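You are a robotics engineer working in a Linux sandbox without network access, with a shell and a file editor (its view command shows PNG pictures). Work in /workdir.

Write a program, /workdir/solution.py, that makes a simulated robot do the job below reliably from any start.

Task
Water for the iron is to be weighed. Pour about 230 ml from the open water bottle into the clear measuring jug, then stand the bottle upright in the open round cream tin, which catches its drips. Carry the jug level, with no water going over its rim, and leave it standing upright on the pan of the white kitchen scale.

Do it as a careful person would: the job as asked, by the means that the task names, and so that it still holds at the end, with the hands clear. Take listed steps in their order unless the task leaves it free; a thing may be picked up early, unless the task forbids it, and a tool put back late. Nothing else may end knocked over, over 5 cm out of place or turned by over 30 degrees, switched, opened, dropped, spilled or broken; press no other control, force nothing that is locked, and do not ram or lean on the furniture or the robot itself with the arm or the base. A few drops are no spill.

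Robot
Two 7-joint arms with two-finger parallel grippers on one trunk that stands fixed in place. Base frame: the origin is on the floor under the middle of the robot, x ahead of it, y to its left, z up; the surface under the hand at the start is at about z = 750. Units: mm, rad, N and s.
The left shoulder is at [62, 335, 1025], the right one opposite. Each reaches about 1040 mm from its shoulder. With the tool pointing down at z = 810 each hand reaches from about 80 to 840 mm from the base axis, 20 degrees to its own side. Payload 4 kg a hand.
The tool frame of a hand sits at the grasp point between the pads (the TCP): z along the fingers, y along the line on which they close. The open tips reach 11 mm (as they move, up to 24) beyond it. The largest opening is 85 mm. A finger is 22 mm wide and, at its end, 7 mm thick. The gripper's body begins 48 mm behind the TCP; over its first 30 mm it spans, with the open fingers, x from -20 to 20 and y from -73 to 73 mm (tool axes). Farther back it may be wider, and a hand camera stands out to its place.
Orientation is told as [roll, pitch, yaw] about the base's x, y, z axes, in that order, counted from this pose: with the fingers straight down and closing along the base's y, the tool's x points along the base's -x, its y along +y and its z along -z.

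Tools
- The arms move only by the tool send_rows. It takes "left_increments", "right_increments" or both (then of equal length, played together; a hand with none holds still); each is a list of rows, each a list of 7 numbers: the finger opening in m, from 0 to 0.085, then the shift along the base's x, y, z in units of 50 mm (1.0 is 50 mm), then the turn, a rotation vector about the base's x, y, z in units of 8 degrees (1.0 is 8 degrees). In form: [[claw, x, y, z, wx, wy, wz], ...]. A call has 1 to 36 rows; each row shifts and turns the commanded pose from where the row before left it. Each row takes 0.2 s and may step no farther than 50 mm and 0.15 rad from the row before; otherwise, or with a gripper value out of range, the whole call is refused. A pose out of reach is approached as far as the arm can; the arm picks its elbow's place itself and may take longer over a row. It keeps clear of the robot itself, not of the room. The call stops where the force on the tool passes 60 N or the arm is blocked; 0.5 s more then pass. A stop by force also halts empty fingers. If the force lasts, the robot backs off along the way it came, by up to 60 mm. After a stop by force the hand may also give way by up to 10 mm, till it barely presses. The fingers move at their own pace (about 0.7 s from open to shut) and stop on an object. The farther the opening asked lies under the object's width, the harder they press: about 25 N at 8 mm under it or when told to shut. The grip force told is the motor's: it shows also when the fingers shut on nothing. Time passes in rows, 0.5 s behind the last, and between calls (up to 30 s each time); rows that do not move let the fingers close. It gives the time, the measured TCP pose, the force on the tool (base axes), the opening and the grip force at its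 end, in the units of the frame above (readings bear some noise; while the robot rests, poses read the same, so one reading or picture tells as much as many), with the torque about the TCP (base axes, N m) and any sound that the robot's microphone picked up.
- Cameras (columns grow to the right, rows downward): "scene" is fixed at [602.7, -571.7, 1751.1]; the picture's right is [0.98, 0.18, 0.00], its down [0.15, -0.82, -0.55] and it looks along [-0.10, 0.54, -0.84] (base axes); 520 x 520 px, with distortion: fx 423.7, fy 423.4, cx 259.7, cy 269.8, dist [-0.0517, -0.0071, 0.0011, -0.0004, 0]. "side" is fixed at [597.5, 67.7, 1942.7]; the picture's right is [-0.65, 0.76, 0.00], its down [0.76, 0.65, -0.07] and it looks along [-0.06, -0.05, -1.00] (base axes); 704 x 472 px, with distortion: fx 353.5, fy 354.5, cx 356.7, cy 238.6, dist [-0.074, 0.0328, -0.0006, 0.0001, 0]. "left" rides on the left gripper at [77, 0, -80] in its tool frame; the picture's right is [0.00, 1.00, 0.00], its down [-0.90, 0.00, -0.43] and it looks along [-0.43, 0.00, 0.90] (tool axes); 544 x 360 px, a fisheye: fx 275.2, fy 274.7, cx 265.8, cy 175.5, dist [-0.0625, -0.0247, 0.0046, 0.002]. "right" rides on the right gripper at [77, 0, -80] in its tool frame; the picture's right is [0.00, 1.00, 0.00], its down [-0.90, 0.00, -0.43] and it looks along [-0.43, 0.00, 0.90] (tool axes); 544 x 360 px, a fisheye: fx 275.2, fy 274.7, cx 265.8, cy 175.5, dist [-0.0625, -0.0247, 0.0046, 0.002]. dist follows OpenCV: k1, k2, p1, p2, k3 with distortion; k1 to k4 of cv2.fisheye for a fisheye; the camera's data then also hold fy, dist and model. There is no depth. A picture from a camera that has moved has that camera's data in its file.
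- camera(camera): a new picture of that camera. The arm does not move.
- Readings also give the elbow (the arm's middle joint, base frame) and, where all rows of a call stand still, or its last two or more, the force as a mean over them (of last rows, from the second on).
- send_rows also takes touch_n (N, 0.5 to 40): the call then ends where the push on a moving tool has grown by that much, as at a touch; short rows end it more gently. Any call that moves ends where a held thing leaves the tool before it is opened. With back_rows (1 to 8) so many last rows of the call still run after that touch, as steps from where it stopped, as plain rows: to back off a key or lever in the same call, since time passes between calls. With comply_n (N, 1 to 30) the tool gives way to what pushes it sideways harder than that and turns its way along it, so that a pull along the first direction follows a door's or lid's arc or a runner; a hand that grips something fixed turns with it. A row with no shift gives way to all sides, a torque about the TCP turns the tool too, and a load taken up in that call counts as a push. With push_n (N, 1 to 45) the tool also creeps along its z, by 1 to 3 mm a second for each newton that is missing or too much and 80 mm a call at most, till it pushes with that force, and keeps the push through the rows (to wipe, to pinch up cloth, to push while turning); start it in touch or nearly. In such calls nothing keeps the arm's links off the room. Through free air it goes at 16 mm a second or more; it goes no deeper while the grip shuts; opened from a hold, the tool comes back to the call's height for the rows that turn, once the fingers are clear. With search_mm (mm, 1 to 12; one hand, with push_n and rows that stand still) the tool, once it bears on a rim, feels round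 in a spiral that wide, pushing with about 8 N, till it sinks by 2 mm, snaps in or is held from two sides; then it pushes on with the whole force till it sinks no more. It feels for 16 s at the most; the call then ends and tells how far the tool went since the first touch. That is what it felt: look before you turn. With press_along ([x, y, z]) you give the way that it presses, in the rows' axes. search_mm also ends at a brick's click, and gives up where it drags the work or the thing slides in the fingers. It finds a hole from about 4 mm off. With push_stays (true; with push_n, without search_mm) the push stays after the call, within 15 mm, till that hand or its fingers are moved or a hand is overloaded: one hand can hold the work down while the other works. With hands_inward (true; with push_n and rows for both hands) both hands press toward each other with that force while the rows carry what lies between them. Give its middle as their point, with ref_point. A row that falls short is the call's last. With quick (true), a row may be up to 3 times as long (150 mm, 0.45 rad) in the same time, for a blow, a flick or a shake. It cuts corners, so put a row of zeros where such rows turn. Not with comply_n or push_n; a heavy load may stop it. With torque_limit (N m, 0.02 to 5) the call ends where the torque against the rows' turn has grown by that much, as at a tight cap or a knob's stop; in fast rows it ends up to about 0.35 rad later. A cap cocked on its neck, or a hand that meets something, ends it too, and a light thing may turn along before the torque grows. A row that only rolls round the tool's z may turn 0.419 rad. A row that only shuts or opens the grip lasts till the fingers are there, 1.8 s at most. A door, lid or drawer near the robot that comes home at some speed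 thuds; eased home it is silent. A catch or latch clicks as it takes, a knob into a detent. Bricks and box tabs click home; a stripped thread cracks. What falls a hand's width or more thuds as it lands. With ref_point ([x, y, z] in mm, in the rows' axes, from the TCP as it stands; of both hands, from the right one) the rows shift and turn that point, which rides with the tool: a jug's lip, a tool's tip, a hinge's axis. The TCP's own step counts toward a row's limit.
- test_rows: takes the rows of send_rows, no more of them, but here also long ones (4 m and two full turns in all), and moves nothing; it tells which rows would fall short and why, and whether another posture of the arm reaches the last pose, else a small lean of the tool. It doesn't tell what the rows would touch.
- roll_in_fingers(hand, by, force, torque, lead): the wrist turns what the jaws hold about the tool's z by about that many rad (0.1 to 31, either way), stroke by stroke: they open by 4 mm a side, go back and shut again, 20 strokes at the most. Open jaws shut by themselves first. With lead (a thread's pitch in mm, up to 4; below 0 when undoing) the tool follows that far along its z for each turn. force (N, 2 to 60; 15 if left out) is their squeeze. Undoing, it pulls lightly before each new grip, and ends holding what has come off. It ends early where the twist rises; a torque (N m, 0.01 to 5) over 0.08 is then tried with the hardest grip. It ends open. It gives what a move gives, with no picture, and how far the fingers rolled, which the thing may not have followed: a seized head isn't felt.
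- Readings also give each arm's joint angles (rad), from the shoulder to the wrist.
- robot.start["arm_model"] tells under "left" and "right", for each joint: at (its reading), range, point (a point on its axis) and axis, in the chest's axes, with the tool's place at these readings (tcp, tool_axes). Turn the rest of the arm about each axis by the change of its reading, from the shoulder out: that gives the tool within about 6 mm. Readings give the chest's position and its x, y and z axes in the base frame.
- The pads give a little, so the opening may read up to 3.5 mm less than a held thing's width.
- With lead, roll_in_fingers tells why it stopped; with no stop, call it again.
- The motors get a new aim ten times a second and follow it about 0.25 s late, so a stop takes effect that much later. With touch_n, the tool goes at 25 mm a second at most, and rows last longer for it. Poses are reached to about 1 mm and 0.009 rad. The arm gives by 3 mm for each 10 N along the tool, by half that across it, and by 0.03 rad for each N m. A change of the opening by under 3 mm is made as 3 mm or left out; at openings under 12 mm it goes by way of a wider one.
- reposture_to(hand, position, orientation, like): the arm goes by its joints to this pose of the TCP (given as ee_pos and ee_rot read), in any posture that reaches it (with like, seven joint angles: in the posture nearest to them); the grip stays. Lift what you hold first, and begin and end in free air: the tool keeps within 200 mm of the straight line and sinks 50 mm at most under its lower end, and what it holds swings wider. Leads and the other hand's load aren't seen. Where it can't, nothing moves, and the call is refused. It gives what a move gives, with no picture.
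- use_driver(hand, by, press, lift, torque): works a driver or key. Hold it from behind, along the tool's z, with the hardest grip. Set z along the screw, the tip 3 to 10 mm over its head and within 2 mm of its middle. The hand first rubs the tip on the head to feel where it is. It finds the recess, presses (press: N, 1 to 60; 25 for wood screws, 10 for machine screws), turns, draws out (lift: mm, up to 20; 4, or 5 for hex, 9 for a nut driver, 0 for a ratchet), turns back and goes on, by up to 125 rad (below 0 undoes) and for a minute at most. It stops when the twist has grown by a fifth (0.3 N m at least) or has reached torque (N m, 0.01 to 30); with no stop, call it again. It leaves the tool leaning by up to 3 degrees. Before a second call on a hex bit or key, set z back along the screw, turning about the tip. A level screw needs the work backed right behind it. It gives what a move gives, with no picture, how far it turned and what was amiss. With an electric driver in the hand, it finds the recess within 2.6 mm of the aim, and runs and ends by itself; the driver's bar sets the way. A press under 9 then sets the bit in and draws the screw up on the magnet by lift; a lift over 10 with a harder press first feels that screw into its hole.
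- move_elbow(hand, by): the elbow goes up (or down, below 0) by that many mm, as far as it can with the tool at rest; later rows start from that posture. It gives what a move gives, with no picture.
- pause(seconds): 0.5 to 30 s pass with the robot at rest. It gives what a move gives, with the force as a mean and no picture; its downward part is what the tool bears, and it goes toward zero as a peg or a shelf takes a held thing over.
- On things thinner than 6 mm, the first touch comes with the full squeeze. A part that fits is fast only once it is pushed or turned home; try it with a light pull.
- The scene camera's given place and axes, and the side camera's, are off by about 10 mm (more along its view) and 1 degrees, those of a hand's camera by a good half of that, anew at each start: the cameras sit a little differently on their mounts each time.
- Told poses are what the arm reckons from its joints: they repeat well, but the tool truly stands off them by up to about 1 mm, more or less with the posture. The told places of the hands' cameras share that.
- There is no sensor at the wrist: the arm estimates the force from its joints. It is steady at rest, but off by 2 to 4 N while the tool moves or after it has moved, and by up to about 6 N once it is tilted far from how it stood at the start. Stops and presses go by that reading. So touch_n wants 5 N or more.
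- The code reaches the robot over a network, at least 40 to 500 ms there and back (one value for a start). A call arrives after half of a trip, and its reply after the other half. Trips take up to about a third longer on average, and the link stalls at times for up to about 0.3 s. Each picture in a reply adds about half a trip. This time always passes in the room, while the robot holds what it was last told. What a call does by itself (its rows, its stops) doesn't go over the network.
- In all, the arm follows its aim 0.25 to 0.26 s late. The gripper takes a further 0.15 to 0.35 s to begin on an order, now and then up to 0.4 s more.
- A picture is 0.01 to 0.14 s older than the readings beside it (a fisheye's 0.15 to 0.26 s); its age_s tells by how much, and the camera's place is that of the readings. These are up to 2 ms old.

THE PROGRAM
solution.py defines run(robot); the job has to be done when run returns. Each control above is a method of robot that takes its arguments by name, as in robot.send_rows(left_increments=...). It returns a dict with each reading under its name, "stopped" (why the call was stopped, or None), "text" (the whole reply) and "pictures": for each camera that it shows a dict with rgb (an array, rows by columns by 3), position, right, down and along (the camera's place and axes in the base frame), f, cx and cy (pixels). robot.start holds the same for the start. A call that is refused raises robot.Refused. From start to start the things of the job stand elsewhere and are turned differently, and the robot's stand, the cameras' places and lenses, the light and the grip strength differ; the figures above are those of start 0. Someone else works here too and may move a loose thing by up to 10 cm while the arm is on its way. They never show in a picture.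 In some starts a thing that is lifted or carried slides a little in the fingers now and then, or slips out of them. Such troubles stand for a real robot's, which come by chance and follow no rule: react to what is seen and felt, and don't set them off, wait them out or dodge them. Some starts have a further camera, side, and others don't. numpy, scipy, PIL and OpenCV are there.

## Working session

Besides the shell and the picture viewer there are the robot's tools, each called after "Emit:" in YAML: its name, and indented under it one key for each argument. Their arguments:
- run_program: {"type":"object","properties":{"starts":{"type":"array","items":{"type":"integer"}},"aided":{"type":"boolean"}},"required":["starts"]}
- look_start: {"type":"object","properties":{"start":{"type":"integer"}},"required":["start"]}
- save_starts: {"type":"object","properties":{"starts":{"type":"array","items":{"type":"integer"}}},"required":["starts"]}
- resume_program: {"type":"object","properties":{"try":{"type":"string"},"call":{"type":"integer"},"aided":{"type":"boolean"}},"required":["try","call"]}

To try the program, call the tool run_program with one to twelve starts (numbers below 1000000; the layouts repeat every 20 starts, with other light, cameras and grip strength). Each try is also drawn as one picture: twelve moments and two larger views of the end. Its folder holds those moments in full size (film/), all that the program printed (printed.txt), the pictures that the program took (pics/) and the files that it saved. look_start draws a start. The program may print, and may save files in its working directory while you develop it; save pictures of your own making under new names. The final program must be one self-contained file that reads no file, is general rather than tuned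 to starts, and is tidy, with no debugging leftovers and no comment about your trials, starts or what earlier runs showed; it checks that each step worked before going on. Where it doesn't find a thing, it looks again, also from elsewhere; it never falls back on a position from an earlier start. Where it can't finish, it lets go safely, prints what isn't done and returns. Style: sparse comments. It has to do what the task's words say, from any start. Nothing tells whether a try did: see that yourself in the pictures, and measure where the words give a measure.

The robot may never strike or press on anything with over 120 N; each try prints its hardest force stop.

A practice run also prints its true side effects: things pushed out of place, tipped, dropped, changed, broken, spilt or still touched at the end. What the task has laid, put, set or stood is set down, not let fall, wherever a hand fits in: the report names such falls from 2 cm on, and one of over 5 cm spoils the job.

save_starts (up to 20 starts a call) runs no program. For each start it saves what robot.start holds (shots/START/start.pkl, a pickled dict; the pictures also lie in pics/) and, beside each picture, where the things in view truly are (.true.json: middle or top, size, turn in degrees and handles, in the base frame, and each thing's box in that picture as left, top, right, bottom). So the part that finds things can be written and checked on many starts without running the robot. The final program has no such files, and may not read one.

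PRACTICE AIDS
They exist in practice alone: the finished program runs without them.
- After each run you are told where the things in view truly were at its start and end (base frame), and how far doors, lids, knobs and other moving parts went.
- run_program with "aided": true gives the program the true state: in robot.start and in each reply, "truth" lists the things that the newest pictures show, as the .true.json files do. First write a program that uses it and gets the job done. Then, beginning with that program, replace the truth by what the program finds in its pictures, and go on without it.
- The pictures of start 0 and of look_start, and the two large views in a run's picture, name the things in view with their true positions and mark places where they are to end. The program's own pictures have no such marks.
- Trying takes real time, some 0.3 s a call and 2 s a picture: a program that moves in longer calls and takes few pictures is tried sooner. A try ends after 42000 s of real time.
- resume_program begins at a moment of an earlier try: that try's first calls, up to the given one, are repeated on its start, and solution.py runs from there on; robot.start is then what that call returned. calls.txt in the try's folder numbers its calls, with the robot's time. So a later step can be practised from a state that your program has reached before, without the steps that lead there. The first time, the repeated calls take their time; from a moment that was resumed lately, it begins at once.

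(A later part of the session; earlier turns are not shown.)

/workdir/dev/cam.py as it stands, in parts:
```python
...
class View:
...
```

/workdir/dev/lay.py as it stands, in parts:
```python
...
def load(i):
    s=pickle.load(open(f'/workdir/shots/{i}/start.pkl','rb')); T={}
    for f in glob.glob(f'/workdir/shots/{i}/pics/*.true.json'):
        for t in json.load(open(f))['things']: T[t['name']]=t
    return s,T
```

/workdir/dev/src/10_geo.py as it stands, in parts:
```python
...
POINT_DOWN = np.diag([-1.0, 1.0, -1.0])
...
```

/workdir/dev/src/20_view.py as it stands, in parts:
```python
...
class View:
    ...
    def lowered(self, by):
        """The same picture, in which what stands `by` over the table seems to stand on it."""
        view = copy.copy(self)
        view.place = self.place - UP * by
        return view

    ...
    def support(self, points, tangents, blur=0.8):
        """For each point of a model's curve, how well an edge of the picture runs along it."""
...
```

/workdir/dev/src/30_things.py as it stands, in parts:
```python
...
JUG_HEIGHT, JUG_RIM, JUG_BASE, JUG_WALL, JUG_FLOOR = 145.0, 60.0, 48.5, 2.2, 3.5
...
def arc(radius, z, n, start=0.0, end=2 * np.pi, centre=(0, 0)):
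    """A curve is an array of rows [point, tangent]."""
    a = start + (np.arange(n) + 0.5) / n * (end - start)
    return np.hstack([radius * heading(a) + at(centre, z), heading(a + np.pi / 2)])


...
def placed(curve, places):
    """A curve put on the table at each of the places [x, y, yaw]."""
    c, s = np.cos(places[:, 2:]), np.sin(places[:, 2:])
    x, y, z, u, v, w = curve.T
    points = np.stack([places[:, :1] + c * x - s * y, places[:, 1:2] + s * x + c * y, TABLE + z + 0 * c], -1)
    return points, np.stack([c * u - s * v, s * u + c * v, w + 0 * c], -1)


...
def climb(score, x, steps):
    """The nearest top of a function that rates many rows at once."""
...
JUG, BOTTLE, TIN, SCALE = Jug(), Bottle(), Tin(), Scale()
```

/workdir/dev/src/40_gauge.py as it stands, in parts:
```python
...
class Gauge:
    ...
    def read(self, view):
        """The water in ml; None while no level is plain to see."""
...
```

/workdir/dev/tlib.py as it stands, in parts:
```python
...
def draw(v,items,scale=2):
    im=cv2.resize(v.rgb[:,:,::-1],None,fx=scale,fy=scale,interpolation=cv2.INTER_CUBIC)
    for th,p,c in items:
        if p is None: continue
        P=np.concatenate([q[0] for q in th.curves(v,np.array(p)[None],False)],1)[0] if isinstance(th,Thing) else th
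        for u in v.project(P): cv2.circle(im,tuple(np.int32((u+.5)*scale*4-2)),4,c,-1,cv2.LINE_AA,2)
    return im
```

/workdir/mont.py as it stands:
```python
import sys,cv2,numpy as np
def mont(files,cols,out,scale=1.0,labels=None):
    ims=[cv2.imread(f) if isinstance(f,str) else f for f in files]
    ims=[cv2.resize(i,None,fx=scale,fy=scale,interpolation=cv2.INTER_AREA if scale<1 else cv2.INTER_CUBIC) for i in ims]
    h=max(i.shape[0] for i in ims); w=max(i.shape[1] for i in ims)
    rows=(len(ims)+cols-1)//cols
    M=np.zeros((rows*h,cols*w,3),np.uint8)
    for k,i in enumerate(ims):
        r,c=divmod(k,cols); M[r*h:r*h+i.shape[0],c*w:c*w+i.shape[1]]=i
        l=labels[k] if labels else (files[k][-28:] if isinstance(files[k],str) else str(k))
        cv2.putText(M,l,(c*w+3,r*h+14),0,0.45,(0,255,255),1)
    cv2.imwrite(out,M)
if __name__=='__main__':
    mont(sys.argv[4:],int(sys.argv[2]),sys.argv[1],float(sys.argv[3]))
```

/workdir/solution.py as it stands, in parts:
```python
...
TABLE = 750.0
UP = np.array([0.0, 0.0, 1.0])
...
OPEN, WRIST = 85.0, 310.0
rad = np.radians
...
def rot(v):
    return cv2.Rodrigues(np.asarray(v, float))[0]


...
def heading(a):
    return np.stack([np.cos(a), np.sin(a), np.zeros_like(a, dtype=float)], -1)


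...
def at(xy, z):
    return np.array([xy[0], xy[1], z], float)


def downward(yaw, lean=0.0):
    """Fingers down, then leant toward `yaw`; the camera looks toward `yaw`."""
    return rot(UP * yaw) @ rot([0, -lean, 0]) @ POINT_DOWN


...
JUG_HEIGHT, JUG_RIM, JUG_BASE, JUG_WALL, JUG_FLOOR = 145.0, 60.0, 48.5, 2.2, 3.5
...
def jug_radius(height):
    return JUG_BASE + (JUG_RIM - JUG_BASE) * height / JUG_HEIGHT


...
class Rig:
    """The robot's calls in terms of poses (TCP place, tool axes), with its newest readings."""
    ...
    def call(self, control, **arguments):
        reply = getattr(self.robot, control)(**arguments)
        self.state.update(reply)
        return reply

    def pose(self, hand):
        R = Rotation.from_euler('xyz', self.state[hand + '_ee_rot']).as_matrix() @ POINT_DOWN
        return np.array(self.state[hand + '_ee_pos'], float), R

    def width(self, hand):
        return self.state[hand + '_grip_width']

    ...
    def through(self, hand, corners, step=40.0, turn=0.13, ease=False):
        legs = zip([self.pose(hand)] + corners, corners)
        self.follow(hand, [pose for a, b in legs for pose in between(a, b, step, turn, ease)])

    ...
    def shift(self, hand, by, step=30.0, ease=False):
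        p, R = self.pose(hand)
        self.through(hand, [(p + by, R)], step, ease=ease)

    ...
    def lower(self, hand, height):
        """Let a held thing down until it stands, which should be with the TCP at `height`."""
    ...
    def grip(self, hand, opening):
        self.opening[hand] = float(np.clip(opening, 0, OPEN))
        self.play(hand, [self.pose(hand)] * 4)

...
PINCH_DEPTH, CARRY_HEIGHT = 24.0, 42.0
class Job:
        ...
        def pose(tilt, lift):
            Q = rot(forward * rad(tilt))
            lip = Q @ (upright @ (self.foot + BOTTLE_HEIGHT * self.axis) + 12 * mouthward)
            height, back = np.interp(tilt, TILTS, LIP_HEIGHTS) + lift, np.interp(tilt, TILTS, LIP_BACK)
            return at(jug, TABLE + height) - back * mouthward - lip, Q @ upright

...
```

```bash
cd /workdir/dev; cat > t18.py <<'E'
exec(open('/workdir/dev/tlib.py').read())
L=pickle.load(open('/workdir/runs/015_start13/log.pkl','rb'))
ims=[];lab=[]
for n in (48,50,52,53,54,55,56,57,63):
    l=L[n]
    for t in l['r']['truth']:
        if 'jug' in t['name'] or 'scale' in t['name']: print(n,{k:v for k,v in t.items() if k not in('box','boxes')})
    print('   ',{k:np.round([*v[:2],np.degrees(v[2])]) for k,v in l['places'].items() if k in('jug','scale')})
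    ims.append(l['pic']['rgb'][:,:,::-1].copy()); lab.append(str(n))
mont(ims,3,'/workdir/v/a.png',1.0,lab)
E
python3 t18.py | cut -c1-330
```

```text
48 {'name': 'measuring jug', 'centre': [450.0, 98.0, 822.0], 'size': [173.0, 120.0, 145.0], 'yaw': -75.0, 'tilt': 0, 'foot_top_z': [750.0, 895.0], 'handles': [[470.0, 20.0, 830.0]]}
48 {'name': 'kitchen scale pan', 'top': [378.0, -170.0, 768.0], 'size': [146.0, 140.0], 'yaw': -90.0}
48 {'name': 'kitchen scale', 'centre': [360.0, -170.0, 759.0], 'size': [170.0, 220.0, 18.0], 'yaw': -90.0, 'tilt': 0, 'foot_top_z': [750.0, 768.0]}
48 {'name': 'kitchen scale tare button', 'centre': [274.0, -225.0, 769.0], 'handles': [[274.0, -225.0, 771.0]], 'moves': 'slides', 'axis': [0.0, 0.0, -1.0], 'now': -0.0, 'shut_open': [0.0, 2.0]}
    {'jug': array([445., 111., 285.]), 'scale': array([ 360., -171.,    0.])}
50 {'name': 'measuring jug', 'centre': [435.0, 99.0, 822.0], 'size': [173.0, 120.0, 145.0], 'yaw': -88.0, 'tilt': 0, 'foot_top_z': [750.0, 895.0], 'handles': [[439.0, 19.0, 830.0]]}
50 {'name': 'kitchen scale pan', 'top': [378.0, -170.0, 768.0], 'size': [146.0, 140.0], 'yaw': -90.0}
50 {'name': 'kitchen scale', 'centre': [360.0, -170.0, 759.0], 'size': [170.0, 220.0, 18.0], 'yaw': -90.0, 'tilt': 0, 'foot_top_z': [750.0, 768.0]}
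50 {'name': 'kitchen scale tare button', 'centre': [274.0, -225.0, 769.0], 'handles': [[274.0, -225.0, 771.0]], 'moves': 'slides', 'axis': [0.0, 0.0, -1.0], 'now': -0.0, 'shut_open': [0.0, 2.0]}
    {'jug': array([443., 115., 285.]), 'scale': array([ 360., -171.,    0.])}
52 {'name': 'measuring jug', 'centre': [435.0, 99.0, 822.0], 'size': [173.0, 120.0, 145.0], 'yaw': -88.0, 'tilt': 0, 'foot_top_z': [750.0, 895.0], 'handles': [[439.0, 19.0, 830.0]]}
52 {'name': 'kitchen scale pan', 'top': [378.0, -170.0, 768.0], 'size': [146.0, 140.0], 'yaw': -90.0}
52 {'name': 'kitchen scale', 'centre': [360.0, -170.0, 759.0], 'size': [170.0, 220.0, 18.0], 'yaw': -90.0, 'tilt': 0, 'foot_top_z': [750.0, 768.0]}
52 {'name': 'kitchen scale tare button', 'centre': [274.0, -225.0, 769.0], 'handles': [[274.0, -225.0, 771.0]], 'moves': 'slides', 'axis': [0.0, 0.0, -1.0], 'now': -0.0, 'shut_open': [0.0, 2.0]}
    {'jug': array([435., 115., 285.]), 'scale': array([ 360., -170.,    0.])}
53 {'name': 'measuring jug', 'centre': [435.0, 99.0, 822.0], 'size': [173.0, 120.0, 145.0], 'yaw': -88.0, 'tilt': 0, 'foot_top_z': [750.0, 895.0], 'handles': [[439.0, 19.0, 830.0]]}
53 {'name': 'kitchen scale pan', 'top': [378.0, -170.0, 768.0], 'size': [146.0, 140.0], 'yaw': -90.0}
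53 {'name': 'kitchen scale', 'centre': [360.0, -170.0, 759.0], 'size': [170.0, 220.0, 18.0], 'yaw': -90.0, 'tilt': 0, 'foot_top_z': [750.0, 768.0]}
53 {'name': 'kitchen scale tare button', 'centre': [274.0, -225.0, 769.0], 'handles': [[274.0, -225.0, 771.0]], 'moves': 'slides', 'axis': [0.0, 0.0, -1.0], 'now': -0.0, 'shut_open': [0.0, 2.0]}
    {'jug': array([433., 114., 285.]), 'scale': array([ 360., -170.,    0.])}
54 {'name': 'measuring jug', 'centre': [305.0, -185.0, 847.0], 'size': [173.0, 120.0, 145.0], 'yaw': -80.0, 'tilt': 33, 'foot_top_z': [733.0, 961.0], 'handles': [[316.0, -257.0, 811.0]]}
54 {'name': 'kitchen scale pan', 'top': [377.0, -178.0, 768.0], 'size': [146.0, 140.0], 'yaw': -89.0}
54 {'name': 'kitchen scale tare button', 'centre': [274.0, -235.0, 769.0], 'handles': [[274.0, -235.0, 771.0]], 'moves': 'slides', 'axis': [0.0, 0.0, -1.0], 'now': -0.0, 'shut_open': [0.0, 2.0]}
54 {'name': 'kitchen scale', 'centre': [359.0, -178.0, 759.0], 'size': [170.0, 220.0, 18.0], 'yaw': -89.0, 'tilt': 0, 'foot_top_z': [750.0, 768.0]}
    {'jug': array([434., 113., 285.]), 'scale': array([ 281., -213.,    0.])}
55 {'name': 'measuring jug', 'centre': [379.0, -156.0, 847.0], 'size': [173.0, 120.0, 145.0], 'yaw': -81.0, 'tilt': 32, 'foot_top_z': [734.0, 960.0], 'handles': [[389.0, -228.0, 811.0]]}
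55 {'name': 'kitchen scale pan', 'top': [377.0, -178.0, 768.0], 'size': [146.0, 140.0], 'yaw': -89.0}
55 {'name': 'kitchen scale tare button', 'centre': [274.0, -235.0, 769.0], 'handles': [[274.0, -235.0, 771.0]], 'moves': 'slides', 'axis': [0.0, 0.0, -1.0], 'now': -0.0, 'shut_open': [0.0, 2.0]}
55 {'name': 'kitchen scale', 'centre': [359.0, -178.0, 759.0], 'size': [170.0, 220.0, 18.0], 'yaw': -89.0, 'tilt': 0, 'foot_top_z': [750.0, 768.0]}
    {'jug': array([434., 113., 285.]), 'scale': array([ 359., -178.,    0.])}
56 {'name': 'measuring jug', 'centre': [353.0, -113.0, 840.0], 'size': [173.0, 120.0, 145.0], 'yaw': -37.0, 'tilt': 0, 'foot_top_z': [768.0, 913.0], 'handles': [[417.0, -161.0, 848.0]]}
56 {'name': 'kitchen scale pan', 'top': [377.0, -178.0, 768.0], 'size': [146.0, 140.0], 'yaw': -89.0}
56 {'name': 'kitchen scale tare button', 'centre': [274.0, -235.0, 769.0], 'handles': [[274.0, -235.0, 771.0]], 'moves': 'slides', 'axis': [0.0, 0.0, -1.0], 'now': -0.0, 'shut_open': [0.0, 2.0]}
56 {'name': 'kitchen scale', 'centre': [359.0, -178.0, 759.0], 'size': [170.0, 220.0, 18.0], 'yaw': -89.0, 'tilt': 0, 'foot_top_z': [750.0, 768.0]}
    {'jug': array([ 375., -181.,  285.]), 'scale': array([ 358., -178.,    0.])}
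57 {'name': 'measuring jug', 'centre': [353.0, -113.0, 840.0], 'size': [173.0, 120.0, 145.0], 'yaw': -37.0, 'tilt': 0, 'foot_top_z': [768.0, 913.0], 'handles': [[417.0, -161.0, 848.0]]}
57 {'name': 'kitchen scale pan', 'top': [377.0, -178.0, 768.0], 'size': [146.0, 140.0], 'yaw': -89.0}
57 {'name': 'kitchen scale', 'centre': [359.0, -178.0, 759.0], 'size': [170.0, 220.0, 18.0], 'yaw': -89.0, 'tilt': 0, 'foot_top_z': [750.0, 768.0]}
57 {'name': 'kitchen scale tare button', 'centre': [274.0, -235.0, 769.0], 'handles': [[274.0, -235.0, 771.0]], 'moves': 'slides', 'axis': [0.0, 0.0, -1.0], 'now': -0.0, 'shut_open': [0.0, 2.0]}
    {'jug': array([ 375., -181.,  285.]), 'scale': array([ 358., -178.,    0.])}
63 {'name': 'measuring jug', 'centre': [388.0, -188.0, 840.0], 'size': [173.0, 120.0, 145.0], 'yaw': -34.0, 'tilt': 0, 'foot_top_z': [768.0, 913.0], 'handles': [[455.0, -232.0, 848.0]]}
63 {'name': 'kitchen scale pan', 'top': [377.0, -178.0, 768.0], 'size': [146.0, 140.0], 'yaw': -89.0}
63 {'name': 'kitchen scale tare button', 'centre': [274.0, -235.0, 769.0], 'handles': [[274.0, -235.0, 771.0]], 'moves': 'slides', 'axis': [0.0, 0.0, -1.0], 'now': -0.0, 'shut_open': [0.0, 2.0]}
63 {'name': 'kitchen scale', 'centre': [359.0, -178.0, 759.0], 'size': [170.0, 220.0, 18.0], 'yaw': -89.0, 'tilt': 0, 'foot_top_z': [750.0, 768.0]}
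    {'jug': array([ 377., -179.,  285.]), 'scale': array([ 359., -178.,    0.])}
```

View /workdir/v/a.png

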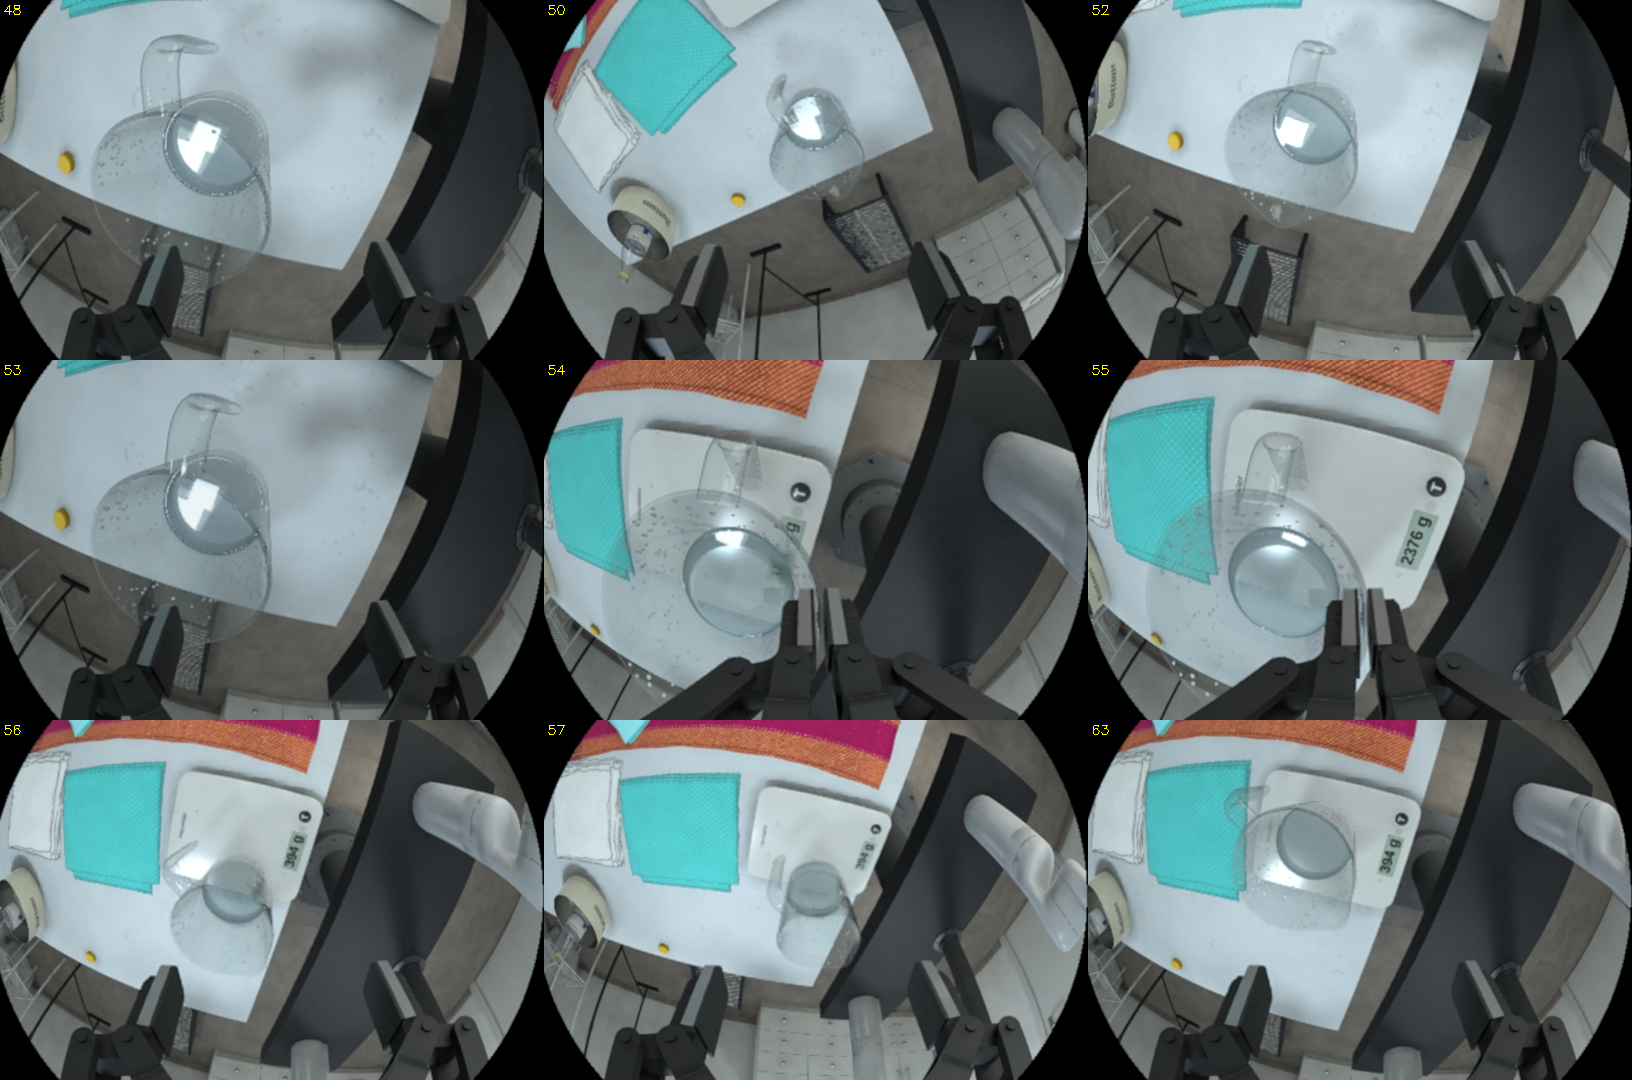

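```bash
cd /workdir; tail -42 runs/015_start13/calls.txt | head -14 | cut -c1-200; cat dev/tlib.py; ls runs/015_start13 runs/015_start13/film
```

```text
147 218.5 s send_rows
148 218.6 s camera
149 220.7 s send_rows
150 223.0 s send_rows
151 225.4 s send_rows
152 231.8 s send_rows
153 231.9 s camera
154 234.2 s send_rows
155 234.3 s camera
156 235.6 s send_rows
157 236.6 s send_rows
158 239.6 s send_rows
159 242.4 s send_rows
160 242.5 s camera
import glob,pickle,time,sys,os
sys.path.insert(0,'/workdir')
for f in sorted(glob.glob('/workdir/dev/src/*.py')): exec(compile(open(f).read(),f,'exec'))
from mont import mont
np.set_printoptions(precision=1,suppress=True,linewidth=180)
def truth(L,upto=None):
    T={}
    for l in L[:upto]:
        for t in l['r'].get('truth',[]): T[t['name']]={**T.get(t['name'],{}),**t}
    o={}
    if 'measuring jug' in T:
        t=T['measuring jug']; y=rad(t['yaw']); o['jug']=np.r_[(np.array(t['centre'])-16.5*heading(y))[:2],y]
    if 'water bottle' in T: o['bottle']=np.r_[T['water bottle']['centre'][:2],0.]
    if 'button tin' in T: o['tin']=np.r_[T['button tin']['top'][:2],0.]
    if 'kitchen scale' in T: o['scale']=np.r_[T['kitchen scale']['centre'][:2],rad(T['kitchen scale']['yaw']+90)]
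    return o
def err(p,t):
    return 'None' if p is None else '[%5.1f %5.1f %4.0f]'%(p[0]-t[0],p[1]-t[1],np.degrees(wrap(p[2]-t[2])))
def draw(v,items,scale=2):
    im=cv2.resize(v.rgb[:,:,::-1],None,fx=scale,fy=scale,interpolation=cv2.INTER_CUBIC)
    for th,p,c in items:
        if p is None: continue
        P=np.concatenate([q[0] for q in th.curves(v,np.array(p)[None],False)],1)[0] if isinstance(th,Thing) else th
        for u in v.project(P): cv2.circle(im,tuple(np.int32((u+.5)*scale*4-2)),4,c,-1,cv2.LINE_AA,2)
    return im
runs/015_start13:
calls.txt
film
film.png
log.pkl
moves.txt
notes.txt
pics
printed.txt
solution.py
start.pkl

runs/015_start13/film:
00_0s.png
01_16s.png
02_44s.png
03_57s.png
04_80s.png
05_102s.png
06_125s.png
07_152s.png
08_182s.png
09_203s.png
10_240s.png
11_277s.png
```

```bash
cd /workdir/dev; cat > probe.py <<'E'

import pickle
def run(robot):
    robot.start['arm_model'] = pickle.load(open('/workdir/runs/015_start13/start.pkl','rb'))['arm_model'] if 'arm_model' not in robot.start else robot.start['arm_model']
    rig = Rig.__new__(Rig); rig.robot = robot; rig.state = dict(robot.start); rig.opening = {'left': OPEN, 'right': 0.}; rig.mounts = {}
    LOG = []
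    def look():
        pic = rig.call('camera', camera='right')['pictures']['right']
        r = {k: v for k, v in rig.state.items() if k not in ('pictures', 'text', 'arm_model')}
        LOG.append(dict(pic=pic, r=r))
        print(r['t'], r['right_ee_pos'], r['right_force'], r['right_torque'], r['right_grip_width'], [(t['centre'], t['tilt']) for t in r['truth'] if 'jug' in t['name']])
    try:
        look()
        rig.shift('right', 42 * UP, 8, True); look()
        for i in range(8):
            rig.shift('right', np.array([-134, -323, 0]) / 8, 20, True); look()
    except Trouble as e: print(e); look()
    pickle.dump(LOG, open('log.pkl', 'wb'))
E
cat src/*.py probe.py | sed "s#^    robot.start\['arm_model'\] = .*##" > ../solution.py; python3 -m py_compile ../solution.py
```

```text
(no output)
```

Emit:
resume_program:
  try: "015_start13"
  call: 150
  aided: true

```text
start 13: the program ran to its end; ended at 227 s after 5 calls; force stops 1, the hardest at 60 N; side effects: jug is still touched; picture: runs/016_start13/film.png
truly, at the start (base frame, mm): water bottle middle [586.0, 62.0, 856.0], turned -13.0 degrees; measuring jug middle [450.0, 98.0, 822.0], turned -75.0 degrees; button tin top [940.0, 118.0, 754.0], turned -85.0 degrees; kitchen scale pan top [378.0, -170.0, 768.0], turned -90.0 degrees; kitchen scale middle [360.0, -170.0, 759.0], turned -90.0 degrees; kitchen scale tare button middle [274.0, -225.0, 769.0], slid to -0.0 (shut 0.0, open 2.0)
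truly, at the end (base frame, mm): water bottle middle [929.0, 121.0, 860.0], turned 91.0 degrees; measuring jug middle [423.0, 60.0, 822.0], turned -87.0 degrees; button tin top [940.0, 118.0, 754.0], turned -85.0 degrees; kitchen scale pan top [378.0, -170.0, 768.0], turned -90.0 degrees; kitchen scale middle [360.0, -170.0, 759.0], turned -90.0 degrees; kitchen scale tare button middle [274.0, -225.0, 769.0], slid to -0.0 (shut 0.0, open 2.0); dotted square middle [615.0, -134.0, 751.0], its own corners [[493.0, -30.0, 750.0], [516.0, -265.0, 751.0], [752.0, -233.0, 751.0], [701.0, -8.0, 750.0]], 100% lying open; dotted square middle [615.0, -137.0, 753.0], its own corners [[494.0, -35.0, 752.0], [513.0, -263.0, 754.0], [750.0, -238.0, 753.0], [703.0, -14.0, 752.0]], 100% lying open; dotted square middle [615.0, -138.0, 752.0], its own corners [[494.0, -34.0, 751.0], [517.0, -269.0, 752.0], [753.0, -238.0, 752.0], [698.0, -11.0, 751.0]], 100% lying open; top dotted square middle [616.0, -143.0, 755.0], its own corners [[478.0, -56.0, 754.0], [510.0, -257.0, 755.0], [750.0, -232.0, 755.0], [729.0, -25.0, 753.0]], 100% lying open; dotted square middle [617.0, -145.0, 754.0], its own corners [[480.0, -57.0, 753.0], [510.0, -261.0, 754.0], [751.0, -237.0, 754.0], [728.0, -26.0, 752.0]], 100% lying open; dotted square middle [617.0, -147.0, 753.0], its own corners [[479.0, -55.0, 751.0], [510.0, -267.0, 753.0], [752.0, -241.0, 753.0], [728.0, -25.0, 751.0]], 100% lying open; dotted square middle [616.0, -148.0, 752.0], its own corners [[479.0, -57.0, 751.0], [508.0, -271.0, 752.0], [748.0, -240.0, 751.0], [727.0, -26.0, 751.0]], 100% lying open; dotted square middle [616.0, -147.0, 750.0], its own corners [[481.0, -54.0, 750.0], [506.0, -269.0, 750.0], [751.0, -242.0, 750.0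], [726.0, -24.0, 750.0]], 100% lying open; lid middle [670.0, 200.0, 756.0], turned -90.0 degrees
truly, parts that move: kitchen scale tare button slides from 0 (shut) to 2 (open) mm: -0 at the start, -0 to -0 on the way, -0 at the end
223.0 [377.4, 98.3, 871.9] [0.5, -0.2, 0.1] [0.07, 0.22, 0.09] 3.7 [([432.0, 98.0, 823.0], 0)]
225.6 [377.7, 98.3, 913.7] [0.4, 0.0, -5.0] [-0.18, 0.32, -0.03] 3.7 [([433.0, 98.0, 865.0], 0)]
the right hand stopped short (stopped in row 4 (right hand): the force on the tool passed its limit at 60 N (the readings are from after the stop); the commanded pose is now the measured one)
227.3 [361.5, 61.5, 918.5] [1.3, 0.3, 1.9] [0.05, 0.1, -0.07] 6.1 [([423.0, 60.0, 822.0], 0)]
```

```bash
cd /workdir/dev; cat > probe.py <<'E'

import pickle
def run(robot):
    rig = Rig.__new__(Rig); rig.robot = robot; rig.state = dict(robot.start); rig.opening = {'left': OPEN, 'right': 0.}; rig.mounts = {}
    LOG = []
    def look():
        pic = rig.call('camera', camera='right')['pictures']['right']
        r = {k: v for k, v in rig.state.items() if k not in ('pictures', 'text', 'arm_model')}
        LOG.append(dict(pic=pic, r=r))
        print(r['t'], r['right_ee_pos'], r['right_force'], r['right_torque'], r['right_grip_width'], r['right_grip_force'], [(t['centre'], t['tilt']) for t in r['truth'] if 'jug' in t['name']])
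    try:
        rig.shift('right', 42 * UP, 8, True); look()
        for i in range(6): look()
        for i in range(8):
            rig.shift('right', np.array([-134, -323, 0]) / 350 * 6, 20); look()
    except Trouble as e: print(e); look()
    pickle.dump(LOG, open('log.pkl', 'wb'))
E
cat src/*.py probe.py > ../solution.py; python3 -m py_compile ../solution.py
```

```text
(no output)
```

Emit:
resume_program:
  try: "015_start13"
  call: 150
  aided: true

```text
start 13: the program ran to its end; ended at 234 s after 24 calls; force stops 0; side effects: jug is still touched; picture: runs/017_start13/film.png
truly, at the start (base frame, mm): water bottle middle [586.0, 62.0, 856.0], turned -13.0 degrees; measuring jug middle [450.0, 98.0, 822.0], turned -75.0 degrees; button tin top [940.0, 118.0, 754.0], turned -85.0 degrees; kitchen scale pan top [378.0, -170.0, 768.0], turned -90.0 degrees; kitchen scale middle [360.0, -170.0, 759.0], turned -90.0 degrees; kitchen scale tare button middle [274.0, -225.0, 769.0], slid to -0.0 (shut 0.0, open 2.0)
truly, at the end (base frame, mm): water bottle middle [929.0, 121.0, 860.0], turned 91.0 degrees; measuring jug middle [416.0, 55.0, 848.0], turned -86.0 degrees; button tin top [940.0, 118.0, 754.0], turned -85.0 degrees; kitchen scale pan top [378.0, -170.0, 768.0], turned -90.0 degrees; kitchen scale middle [360.0, -170.0, 759.0], turned -90.0 degrees; kitchen scale tare button middle [274.0, -225.0, 769.0], slid to -0.0 (shut 0.0, open 2.0); dotted square middle [615.0, -134.0, 751.0], its own corners [[493.0, -30.0, 750.0], [516.0, -265.0, 751.0], [752.0, -233.0, 751.0], [701.0, -8.0, 750.0]], 100% lying open; dotted square middle [615.0, -137.0, 753.0], its own corners [[494.0, -35.0, 752.0], [513.0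, -263.0, 754.0], [750.0, -238.0, 753.0], [703.0, -14.0, 752.0]], 100% lying open; dotted square middle [615.0, -138.0, 752.0], its own corners [[494.0, -34.0, 751.0], [517.0, -269.0, 752.0], [753.0, -238.0, 752.0], [698.0, -11.0, 751.0]], 100% lying open; top dotted square middle [616.0, -143.0, 755.0], its own corners [[478.0, -56.0, 754.0], [510.0, -257.0, 755.0], [750.0, -232.0, 755.0], [729.0, -25.0, 753.0]], 100% lying open; dotted square middle [617.0, -145.0, 754.0], its own corners [[480.0, -57.0, 753.0], [510.0, -261.0, 754.0], [751.0, -237.0, 754.0], [728.0, -26.0, 752.0]], 100% lying open; dotted square middle [617.0, -147.0, 753.0], its own corners [[479.0, -55.0, 751.0], [510.0, -267.0, 753.0], [752.0, -241.0, 753.0], [728.0, -25.0, 751.0]], 100% lying open; dotted square middle [616.0, -148.0, 752.0], its own corners [[479.0, -57.0, 751.0], [508.0, -271.0, 752.0], [748.0, -240.0, 751.0], [727.0, -26.0, 751.0]], 100% lying open; dotted square middle [616.0, -147.0, 750.0], its own corners [[481.0, -54.0, 750.0], [506.0, -269.0, 750.0], [751.0, -242.0, 750.0], [726.0, -24.0, 750.0]], 100% lying open; lid middle [670.0, 200.0, 756.0], turned -90.0 degrees
truly, parts that move: kitchen scale tare button slides from 0 (shut) to 2 (open) mm: -0 at the start, -0 to -0 on the way, -0 at the end
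225.4 [377.6, 98.2, 913.5] [-0.1, -0.5, -6.0] [-0.11, 0.19, -0.15] 3.1 37.3 [([434.0, 99.0, 848.0], 0)]
225.4 [377.6, 98.2, 913.5] [-0.1, -0.5, -6.0] [-0.11, 0.19, -0.15] 3.1 37.3 [([434.0, 99.0, 848.0], 0)]
225.4 [377.6, 98.2, 913.5] [-0.1, -0.5, -6.0] [-0.11, 0.19, -0.15] 3.1 37.3 [([434.0, 99.0, 848.0], 0)]
225.4 [377.6, 98.2, 913.5] [-0.1, -0.5, -6.0] [-0.11, 0.19, -0.15] 3.1 37.3 [([434.0, 99.0, 848.0], 0)]
225.4 [377.6, 98.2, 913.5] [-0.1, -0.5, -6.0] [-0.11, 0.19, -0.15] 3.1 37.3 [([434.0, 99.0, 848.0], 0)]
225.4 [377.6, 98.2, 913.5] [-0.1, -0.5, -6.0] [-0.11, 0.19, -0.15] 3.1 37.3 [([434.0, 99.0, 848.0], 0)]
225.4 [377.6, 98.2, 913.5] [-0.1, -0.5, -6.0] [-0.11, 0.19, -0.15] 3.1 37.3 [([434.0, 99.0, 848.0], 0)]
227.1 [375.3, 92.9, 914.1] [1.2, 0.5, -5.1] [-0.18, 0.46, 0.08] 3.1 37.8 [([432.0, 93.0, 849.0], 0)]
228.0 [372.4, 87.3, 914.0] [1.4, 0.4, -6.3] [-0.07, 0.53, 0.02] 3.1 37.4 [([429.0, 88.0, 849.0], 0)]
228.9 [371.3, 81.6, 913.6] [0.2, 1.0, -5.7] [-0.16, 0.42, -0.02] 3.1 37.7 [([428.0, 82.0, 849.0], 0)]
229.8 [368.3, 75.7, 913.6] [-0.3, 2.2, -5.4] [-0.31, 0.4, -0.17] 3.1 37.9 [([425.0, 76.0, 848.0], 0)]
230.7 [366.5, 70.6, 913.5] [0.3, 1.8, -5.0] [-0.22, 0.37, -0.05] 3.1 37.0 [([423.0, 71.0, 848.0], 0)]
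231.6 [363.8, 65.1, 913.7] [0.1, 2.5, -4.3] [-0.4, 0.37, -0.1] 3.1 37.5 [([420.0, 66.0, 849.0], 0)]
232.5 [361.4, 59.0, 913.8] [0.4, 1.3, -4.6] [-0.21, 0.39, -0.07] 3.1 36.9 [([418.0, 60.0, 849.0], 0)]
233.4 [359.4, 54.9, 913.5] [0.2, 1.5, -4.4] [-0.28, 0.44, 0.0] 3.1 37.3 [([416.0, 55.0, 848.0], 0)]
```

```bash
cd /workdir/dev; cat > probe.py <<'E'

import pickle
def run(robot):
    rig = Rig.__new__(Rig); rig.robot = robot; rig.state = dict(robot.start); rig.opening = {'left': OPEN, 'right': 0.}; rig.mounts = {}
    LOG = []
    def look(tag):
        pic = rig.call('camera', camera='right')['pictures']['right']
        r = {k: v for k, v in rig.state.items() if k not in ('pictures', 'text', 'arm_model')}
        LOG.append(dict(pic=pic, r=r, tag=tag))
        return [t for t in r['truth'] if 'jug' in t['name']][0]
    def grasp(place, angle, back=0.):
        angle += place[2]
        taper = np.arctan2(JUG_RIM - JUG_BASE, JUG_HEIGHT)
        R = rot(np.cross(UP, heading(angle)) * taper) @ downward(angle + rad(90))
        height = JUG_HEIGHT - PINCH_DEPTH
        return at(place, TABLE) + height * UP + (jug_radius(height) - 1) * heading(angle) - back * R[:, 2], R
    try:
        for a in (-77, -70, -83, -90, -97, -103, -108, -77):
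            rig.grip('right', 50)
            t = look('free'); y = rad(t['yaw']); place = at(np.array(t['centre']) - 16.5 * heading(y), y)
            rig.through('right', [grasp(place, rad(a))], 8, 0.06)
            rig.grip('right', 0); w0 = rig.width('right'); z0 = rig.pose('right')[0][2]
            out = []
            for by in ([0, 0, 30], [-15, -30, 0], [15, 30, 0]):
                try: rig.shift('right', np.array(by, float), 8 if by[2] else 20, True)
                except Trouble as e: out.append('STOP')
                t = look('held'); out.append((round(rig.pose('right')[0][2] - z0 - t['centre'][2] + 822), t['tilt'], rig.width('right')))
            print(a, w0, out)
            rig.lower('right', z0 + max(0, out[-1][0]))
    except Trouble as e: print(e)
    pickle.dump(LOG, open('log.pkl', 'wb'))
E
cat src/*.py probe.py > ../solution.py; python3 -m py_compile ../solution.py; python3 - <<'E'
exec(open('/workdir/dev/tlib.py').read())
L=pickle.load(open('/workdir/runs/015_start13/log.pkl','rb'))
print(L[53]['r']['right_ee_rot'])
E
```

```text
[-0.078, -0.002, 1.834]
```

```bash
cd /workdir/dev; sed -i 's/downward(angle + rad(90))/downward(angle - rad(90))/' probe.py; cat src/*.py probe.py > ../solution.py; python3 -m py_compile ../solution.py
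```

```text
(no output)
```

Emit:
resume_program:
  try: "015_start13"
  call: 150
  aided: true

```text
start 13: the program ran to its end; ended at 345 s after 96 calls; force stops 0; side effects: jug is still touched; picture: runs/018_start13/film.png
truly, at the start (base frame, mm): water bottle middle [586.0, 62.0, 856.0], turned -13.0 degrees; measuring jug middle [450.0, 98.0, 822.0], turned -75.0 degrees; button tin top [940.0, 118.0, 754.0], turned -85.0 degrees; kitchen scale pan top [378.0, -170.0, 768.0], turned -90.0 degrees; kitchen scale middle [360.0, -170.0, 759.0], turned -90.0 degrees; kitchen scale tare button middle [274.0, -225.0, 769.0], slid to -0.0 (shut 0.0, open 2.0)
truly, at the end (base frame, mm): water bottle middle [929.0, 121.0, 860.0], turned 91.0 degrees; measuring jug middle [428.0, 108.0, 823.0], turned -80.0 degrees; button tin top [940.0, 118.0, 754.0], turned -85.0 degrees; kitchen scale pan top [378.0, -170.0, 768.0], turned -90.0 degrees; kitchen scale middle [360.0, -170.0, 759.0], turned -90.0 degrees; lid middle [670.0, 200.0, 756.0], turned -90.0 degrees; kitchen scale tare button middle [274.0, -225.0, 769.0], slid to -0.0 (shut 0.0, open 2.0); dotted square middle [615.0, -134.0, 751.0], its own corners [[493.0, -30.0, 750.0], [516.0, -265.0, 751.0], [752.0, -233.0, 751.0], [701.0, -8.0, 750.0]], 100% lying open; dotted square middle [615.0, -137.0, 753.0], its own corners [[494.0, -35.0, 752.0], [513.0, -263.0, 754.0], [750.0, -238.0, 753.0], [703.0, -14.0, 752.0]], 100% lying open; dotted square middle [615.0, -138.0, 752.0], its own corners [[494.0, -34.0, 751.0], [517.0, -269.0, 752.0], [753.0, -238.0, 752.0], [698.0, -11.0, 751.0]], 100% lying open; top dotted square middle [616.0, -143.0, 755.0], its own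 corners [[478.0, -56.0, 754.0], [510.0, -257.0, 755.0], [750.0, -232.0, 755.0], [729.0, -25.0, 753.0]], 100% lying open; dotted square middle [617.0, -145.0, 754.0], its own corners [[480.0, -57.0, 753.0], [510.0, -261.0, 754.0], [751.0, -237.0, 754.0], [728.0, -26.0, 752.0]], 100% lying open; dotted square middle [617.0, -147.0, 753.0], its own corners [[479.0, -55.0, 751.0], [510.0, -267.0, 753.0], [752.0, -241.0, 753.0], [728.0, -25.0, 751.0]], 100% lying open; dotted square middle [616.0, -148.0, 752.0], its own corners [[479.0, -57.0, 751.0], [508.0, -271.0, 752.0], [748.0, -240.0, 751.0], [727.0, -26.0, 751.0]], 100% lying open; dotted square middle [616.0, -147.0, 750.0], its own corners [[481.0, -54.0, 750.0], [506.0, -269.0, 750.0], [751.0, -242.0, 750.0], [726.0, -24.0, 750.0]], 100% lying open
truly, parts that move: kitchen scale tare button slides from 0 (shut) to 2 (open) mm: -0 at the start, -0 to -0 on the way, -0 at the end
-77 3.1 [(-1, 0, 3.1), (-1, 0, 3.1), (-1, 0, 3.1)]
-70 4.8 [(-1, 0, 4.8), (-1, 0, 4.8), (-1, 0, 4.8)]
-83 4.8 [(19, 0, 4.4), (18, 0, 4.4), (18, 0, 4.4)]
-90 5.1 [(-1, 0, 5.1), (-1, 0, 5.1), (0, 0, 5.1)]
-97 3.7 [(0, 0, 3.7), (-1, 0, 3.7), (-1, 0, 3.7)]
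-103 4.1 [(0, 0, 4.1), (-1, 0, 4.1), (-1, 0, 4.1)]
-108 4.8 [(-1, 0, 4.8), (-1, 0, 4.8), (0, 0, 4.8)]
-77 3.7 [(0, 0, 3.7), (0, 0, 3.7), (0, 0, 3.7)]
```

```bash
cd /workdir/dev; cat > t19.py <<'E'
exec(open('/workdir/dev/tlib.py').read())
PAD=np.array([0,0,12.]); TAPER=np.arctan2(JUG_RIM - JUG_BASE, JUG_HEIGHT)
def model(turn, depth):
    R = rot([0,TAPER,0]) @ downward(turn); h=JUG_HEIGHT-depth
    p = np.array([jug_radius(h)-1,0,h])
    level = JUG_FLOOR + 230 / 7.3
    c=np.vstack([arc(JUG_RIM-1,JUG_HEIGHT,60), arc(jug_radius(level)-JUG_WALL,level,40)])
    return (c[:,:3]-p)@R, c[:,3:]@R
def fit(view,pose,turn,depth=24.):
    P,T=model(turn,depth); p,R=pose
    def score(x,blur):
        S=R@Rotation.from_rotvec(np.outer(x[:,1],[0,1,0])).as_matrix()
        pts=p+R@PAD+np.einsum('nij,nkj->nki',S,P-PAD+np.c_[x[:,2],0*x[:,0],x[:,0]][:,None])
        return view.support(pts,np.einsum('nij,kj->nki',S,T),blur).mean(1)
    g=np.stack(np.meshgrid(np.arange(-4,56,2.),rad(np.arange(-36,37,2.)),[-4,-2,0,2,4.]),-1).reshape(-1,3)
    s=score(g,2.8)
    c=[climb(lambda x:score(x,1.0),climb(lambda x:score(x,2.8),g[i],[1,.02,1]),[.5,.01,.5]) for i in np.argsort(-s)[:6]]
    sc=score(np.array(c),1.0); x=c[sc.argmax()]
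    return x,sc.max()
def posef(r): return np.array(r['right_ee_pos']),Rotation.from_euler('xyz',r['right_ee_rot']).as_matrix()@POINT_DOWN
M13=pickle.load(open('/workdir/runs/015_start13/log.pkl','rb'))[50]['mount']
if __name__=='__main__':
  for d in sorted(glob.glob('/workdir/runs/01[2-8]*')):
    if not os.path.exists(d+'/log.pkl'): continue
    L=pickle.load(open(d+'/log.pkl','rb')); o=[]
    for n,l in enumerate(L):
        r=l['r']
        if l.get('cam','right')!='right' or not 2<r['right_grip_width']<8: continue
        if d[-11:-8] in('017','018') and n%3: continue
        t=[t for t in r['truth'] if 'jug' in t['name']]
        if not t: continue
        t=t[0]; pose=posef(r); v=View(l['pic'],l.get('mount',M13))
        turn=rad(90)*np.sign((np.array(t['centre'])-pose[0])@pose[1][:,1])
        t0=time.time(); x,s=fit(v,pose,turn)
        o.append('%s: true %.0f %d fit %.1f %.1f %.1f s%.2f'%(n,pose[0][2]-t['centre'][2]-48.5,t['tilt'],x[0],np.degrees(x[1]),x[2],s))
    print(d[14:],' | '.join(o))
  print(time.time()-t0)
E
python3 t19.py
```

```text
012_start0 38: true -0 0 fit 1.9 -0.5 1.9 s0.44
012_start2 38: true -0 0 fit 6.0 0.4 -1.3 s0.43
012_start4 38: true -0 0 fit 28.6 -1.9 0.9 s0.43
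012_start5 48: true 0 0 fit 2.6 -3.2 3.9 s0.37
012_start6 
012_start7 44: true 0 0 fit -3.1 -0.3 -4.1 s0.37
013_start10 40: true 0 0 fit -0.9 0.1 1.3 s0.48
013_start11 40: true 5 0 fit 26.8 1.7 -1.2 s0.38
013_start12 35: true -1 0 fit -1.1 -0.1 0.6 s0.46
013_start6 
013_start8 40: true -0 0 fit -0.9 -1.0 0.2 s0.42
013_start9 41: true 5 1 fit 2.9 -2.9 6.5 s0.34
014_start13 70: true 3 0 fit 2.0 0.0 1.5 s0.47
014_start14 41: true 0 0 fit -2.1 4.3 -1.0 s0.33
014_start15 36: true 6 1 fit 10.9 -3.8 5.5 s0.43
014_start16 42: true 0 0 fit -3.1 1.0 -0.8 s0.43
014_start17 42: true 0 0 fit 1.6 0.1 1.5 s0.43
014_start18 36: true 6 0 fit 9.8 -1.4 1.5 s0.40
014_start19 36: true 0 0 fit 3.0 1.3 -2.9 s0.57
014_start6 46: true 5 0 fit 3.9 0.6 -2.9 s0.54
015_start13 54: true 22 33 fit 21.9 -36.3 -1.3 s0.35 | 55: true 22 32 fit 18.6 -35.3 -3.0 s0.31 | 62: true -0 0 fit -2.1 1.2 0.0 s0.37
015_start19 54: true -0 0 fit 3.2 -0.0 -0.9 s0.55 | 57: true 1 0 fit 3.7 -0.4 -1.2 s0.48
016_start13 0: true 0 0 fit 39.7 -4.2 -3.9 s0.44 | 1: true 0 0 fit 37.0 -2.5 -5.8 s0.42 | 2: true 48 0 fit 46.7 -0.2 3.0 s0.59
017_start13 0: true 17 0 fit 52.8 -2.9 -2.4 s0.49 | 3: true 17 0 fit 16.0 -0.7 -1.2 s0.47 | 6: true 17 0 fit 53.6 -3.0 -2.5 s0.51 | 9: true 16 0 fit 52.6 -2.5 -3.0 s0.50 | 12: true 16 0 fit 52.9 -2.6 -3.2 s0.55
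018_start13 3: true -0 0 fit 36.8 -3.0 -3.8 s0.44 | 6: true -2 0 fit 34.9 -3.3 -3.5 s0.44 | 9: true 16 0 fit 15.7 -0.9 -4.0 s0.52 | 15: true -2 0 fit -4.7 -0.1 -1.5 s0.48 | 18: true -3 0 fit -5.1 -0.0 -1.9 s0.49 | 21: true -2 0 fit -4.0 -0.5 -1.4 s0.51 | 27: true -2 0 fit -4.0 -0.5 -1.4 s0.47 | 30: true -2 0 fit 32.9 -3.9 -3.1 s0.45
0.2086505889892578
```

```bash
cd /workdir/dev; cat > t20.py <<'E'
src=open('t19.py').read().split("if __name__")[0]; exec(src)
ims=[];lab=[]
for d,n in [('012_start4',38),('013_start11',40),('016_start13',0),('017_start13',0),('014_start14',41),('016_start13',2)]:
    l=pickle.load(open(f'/workdir/runs/{d}/log.pkl','rb'))[n]; r=l['r']; t=[t for t in r['truth'] if 'jug' in t['name']][0]
    v=View(l['pic'],l.get('mount',M13)); y=rad(t['yaw']); c=np.array(t['centre'])-16.5*heading(y)
    vv=v.lowered(t['centre'][2]-822.5); JUG.water=230
    im=draw(vv,[(JUG,at(c,y),(0,0,255)),(placed(arc(47.5,2,30),at(c,y)[None])[0][0],1,(0,255,0))],1.5) if 0 else draw(vv,[(JUG,at(c,y),(0,0,255)),(placed(arc(47.5,2,30),at(c,y)[None])[0][0],1,(0,255,0))],2)
    ims.append(im[:,150:950]); lab.append(d)
mont(ims,3,'/workdir/v/a.png',0.7,lab)
E
python3 t20.py
```

```text
(no output)
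```

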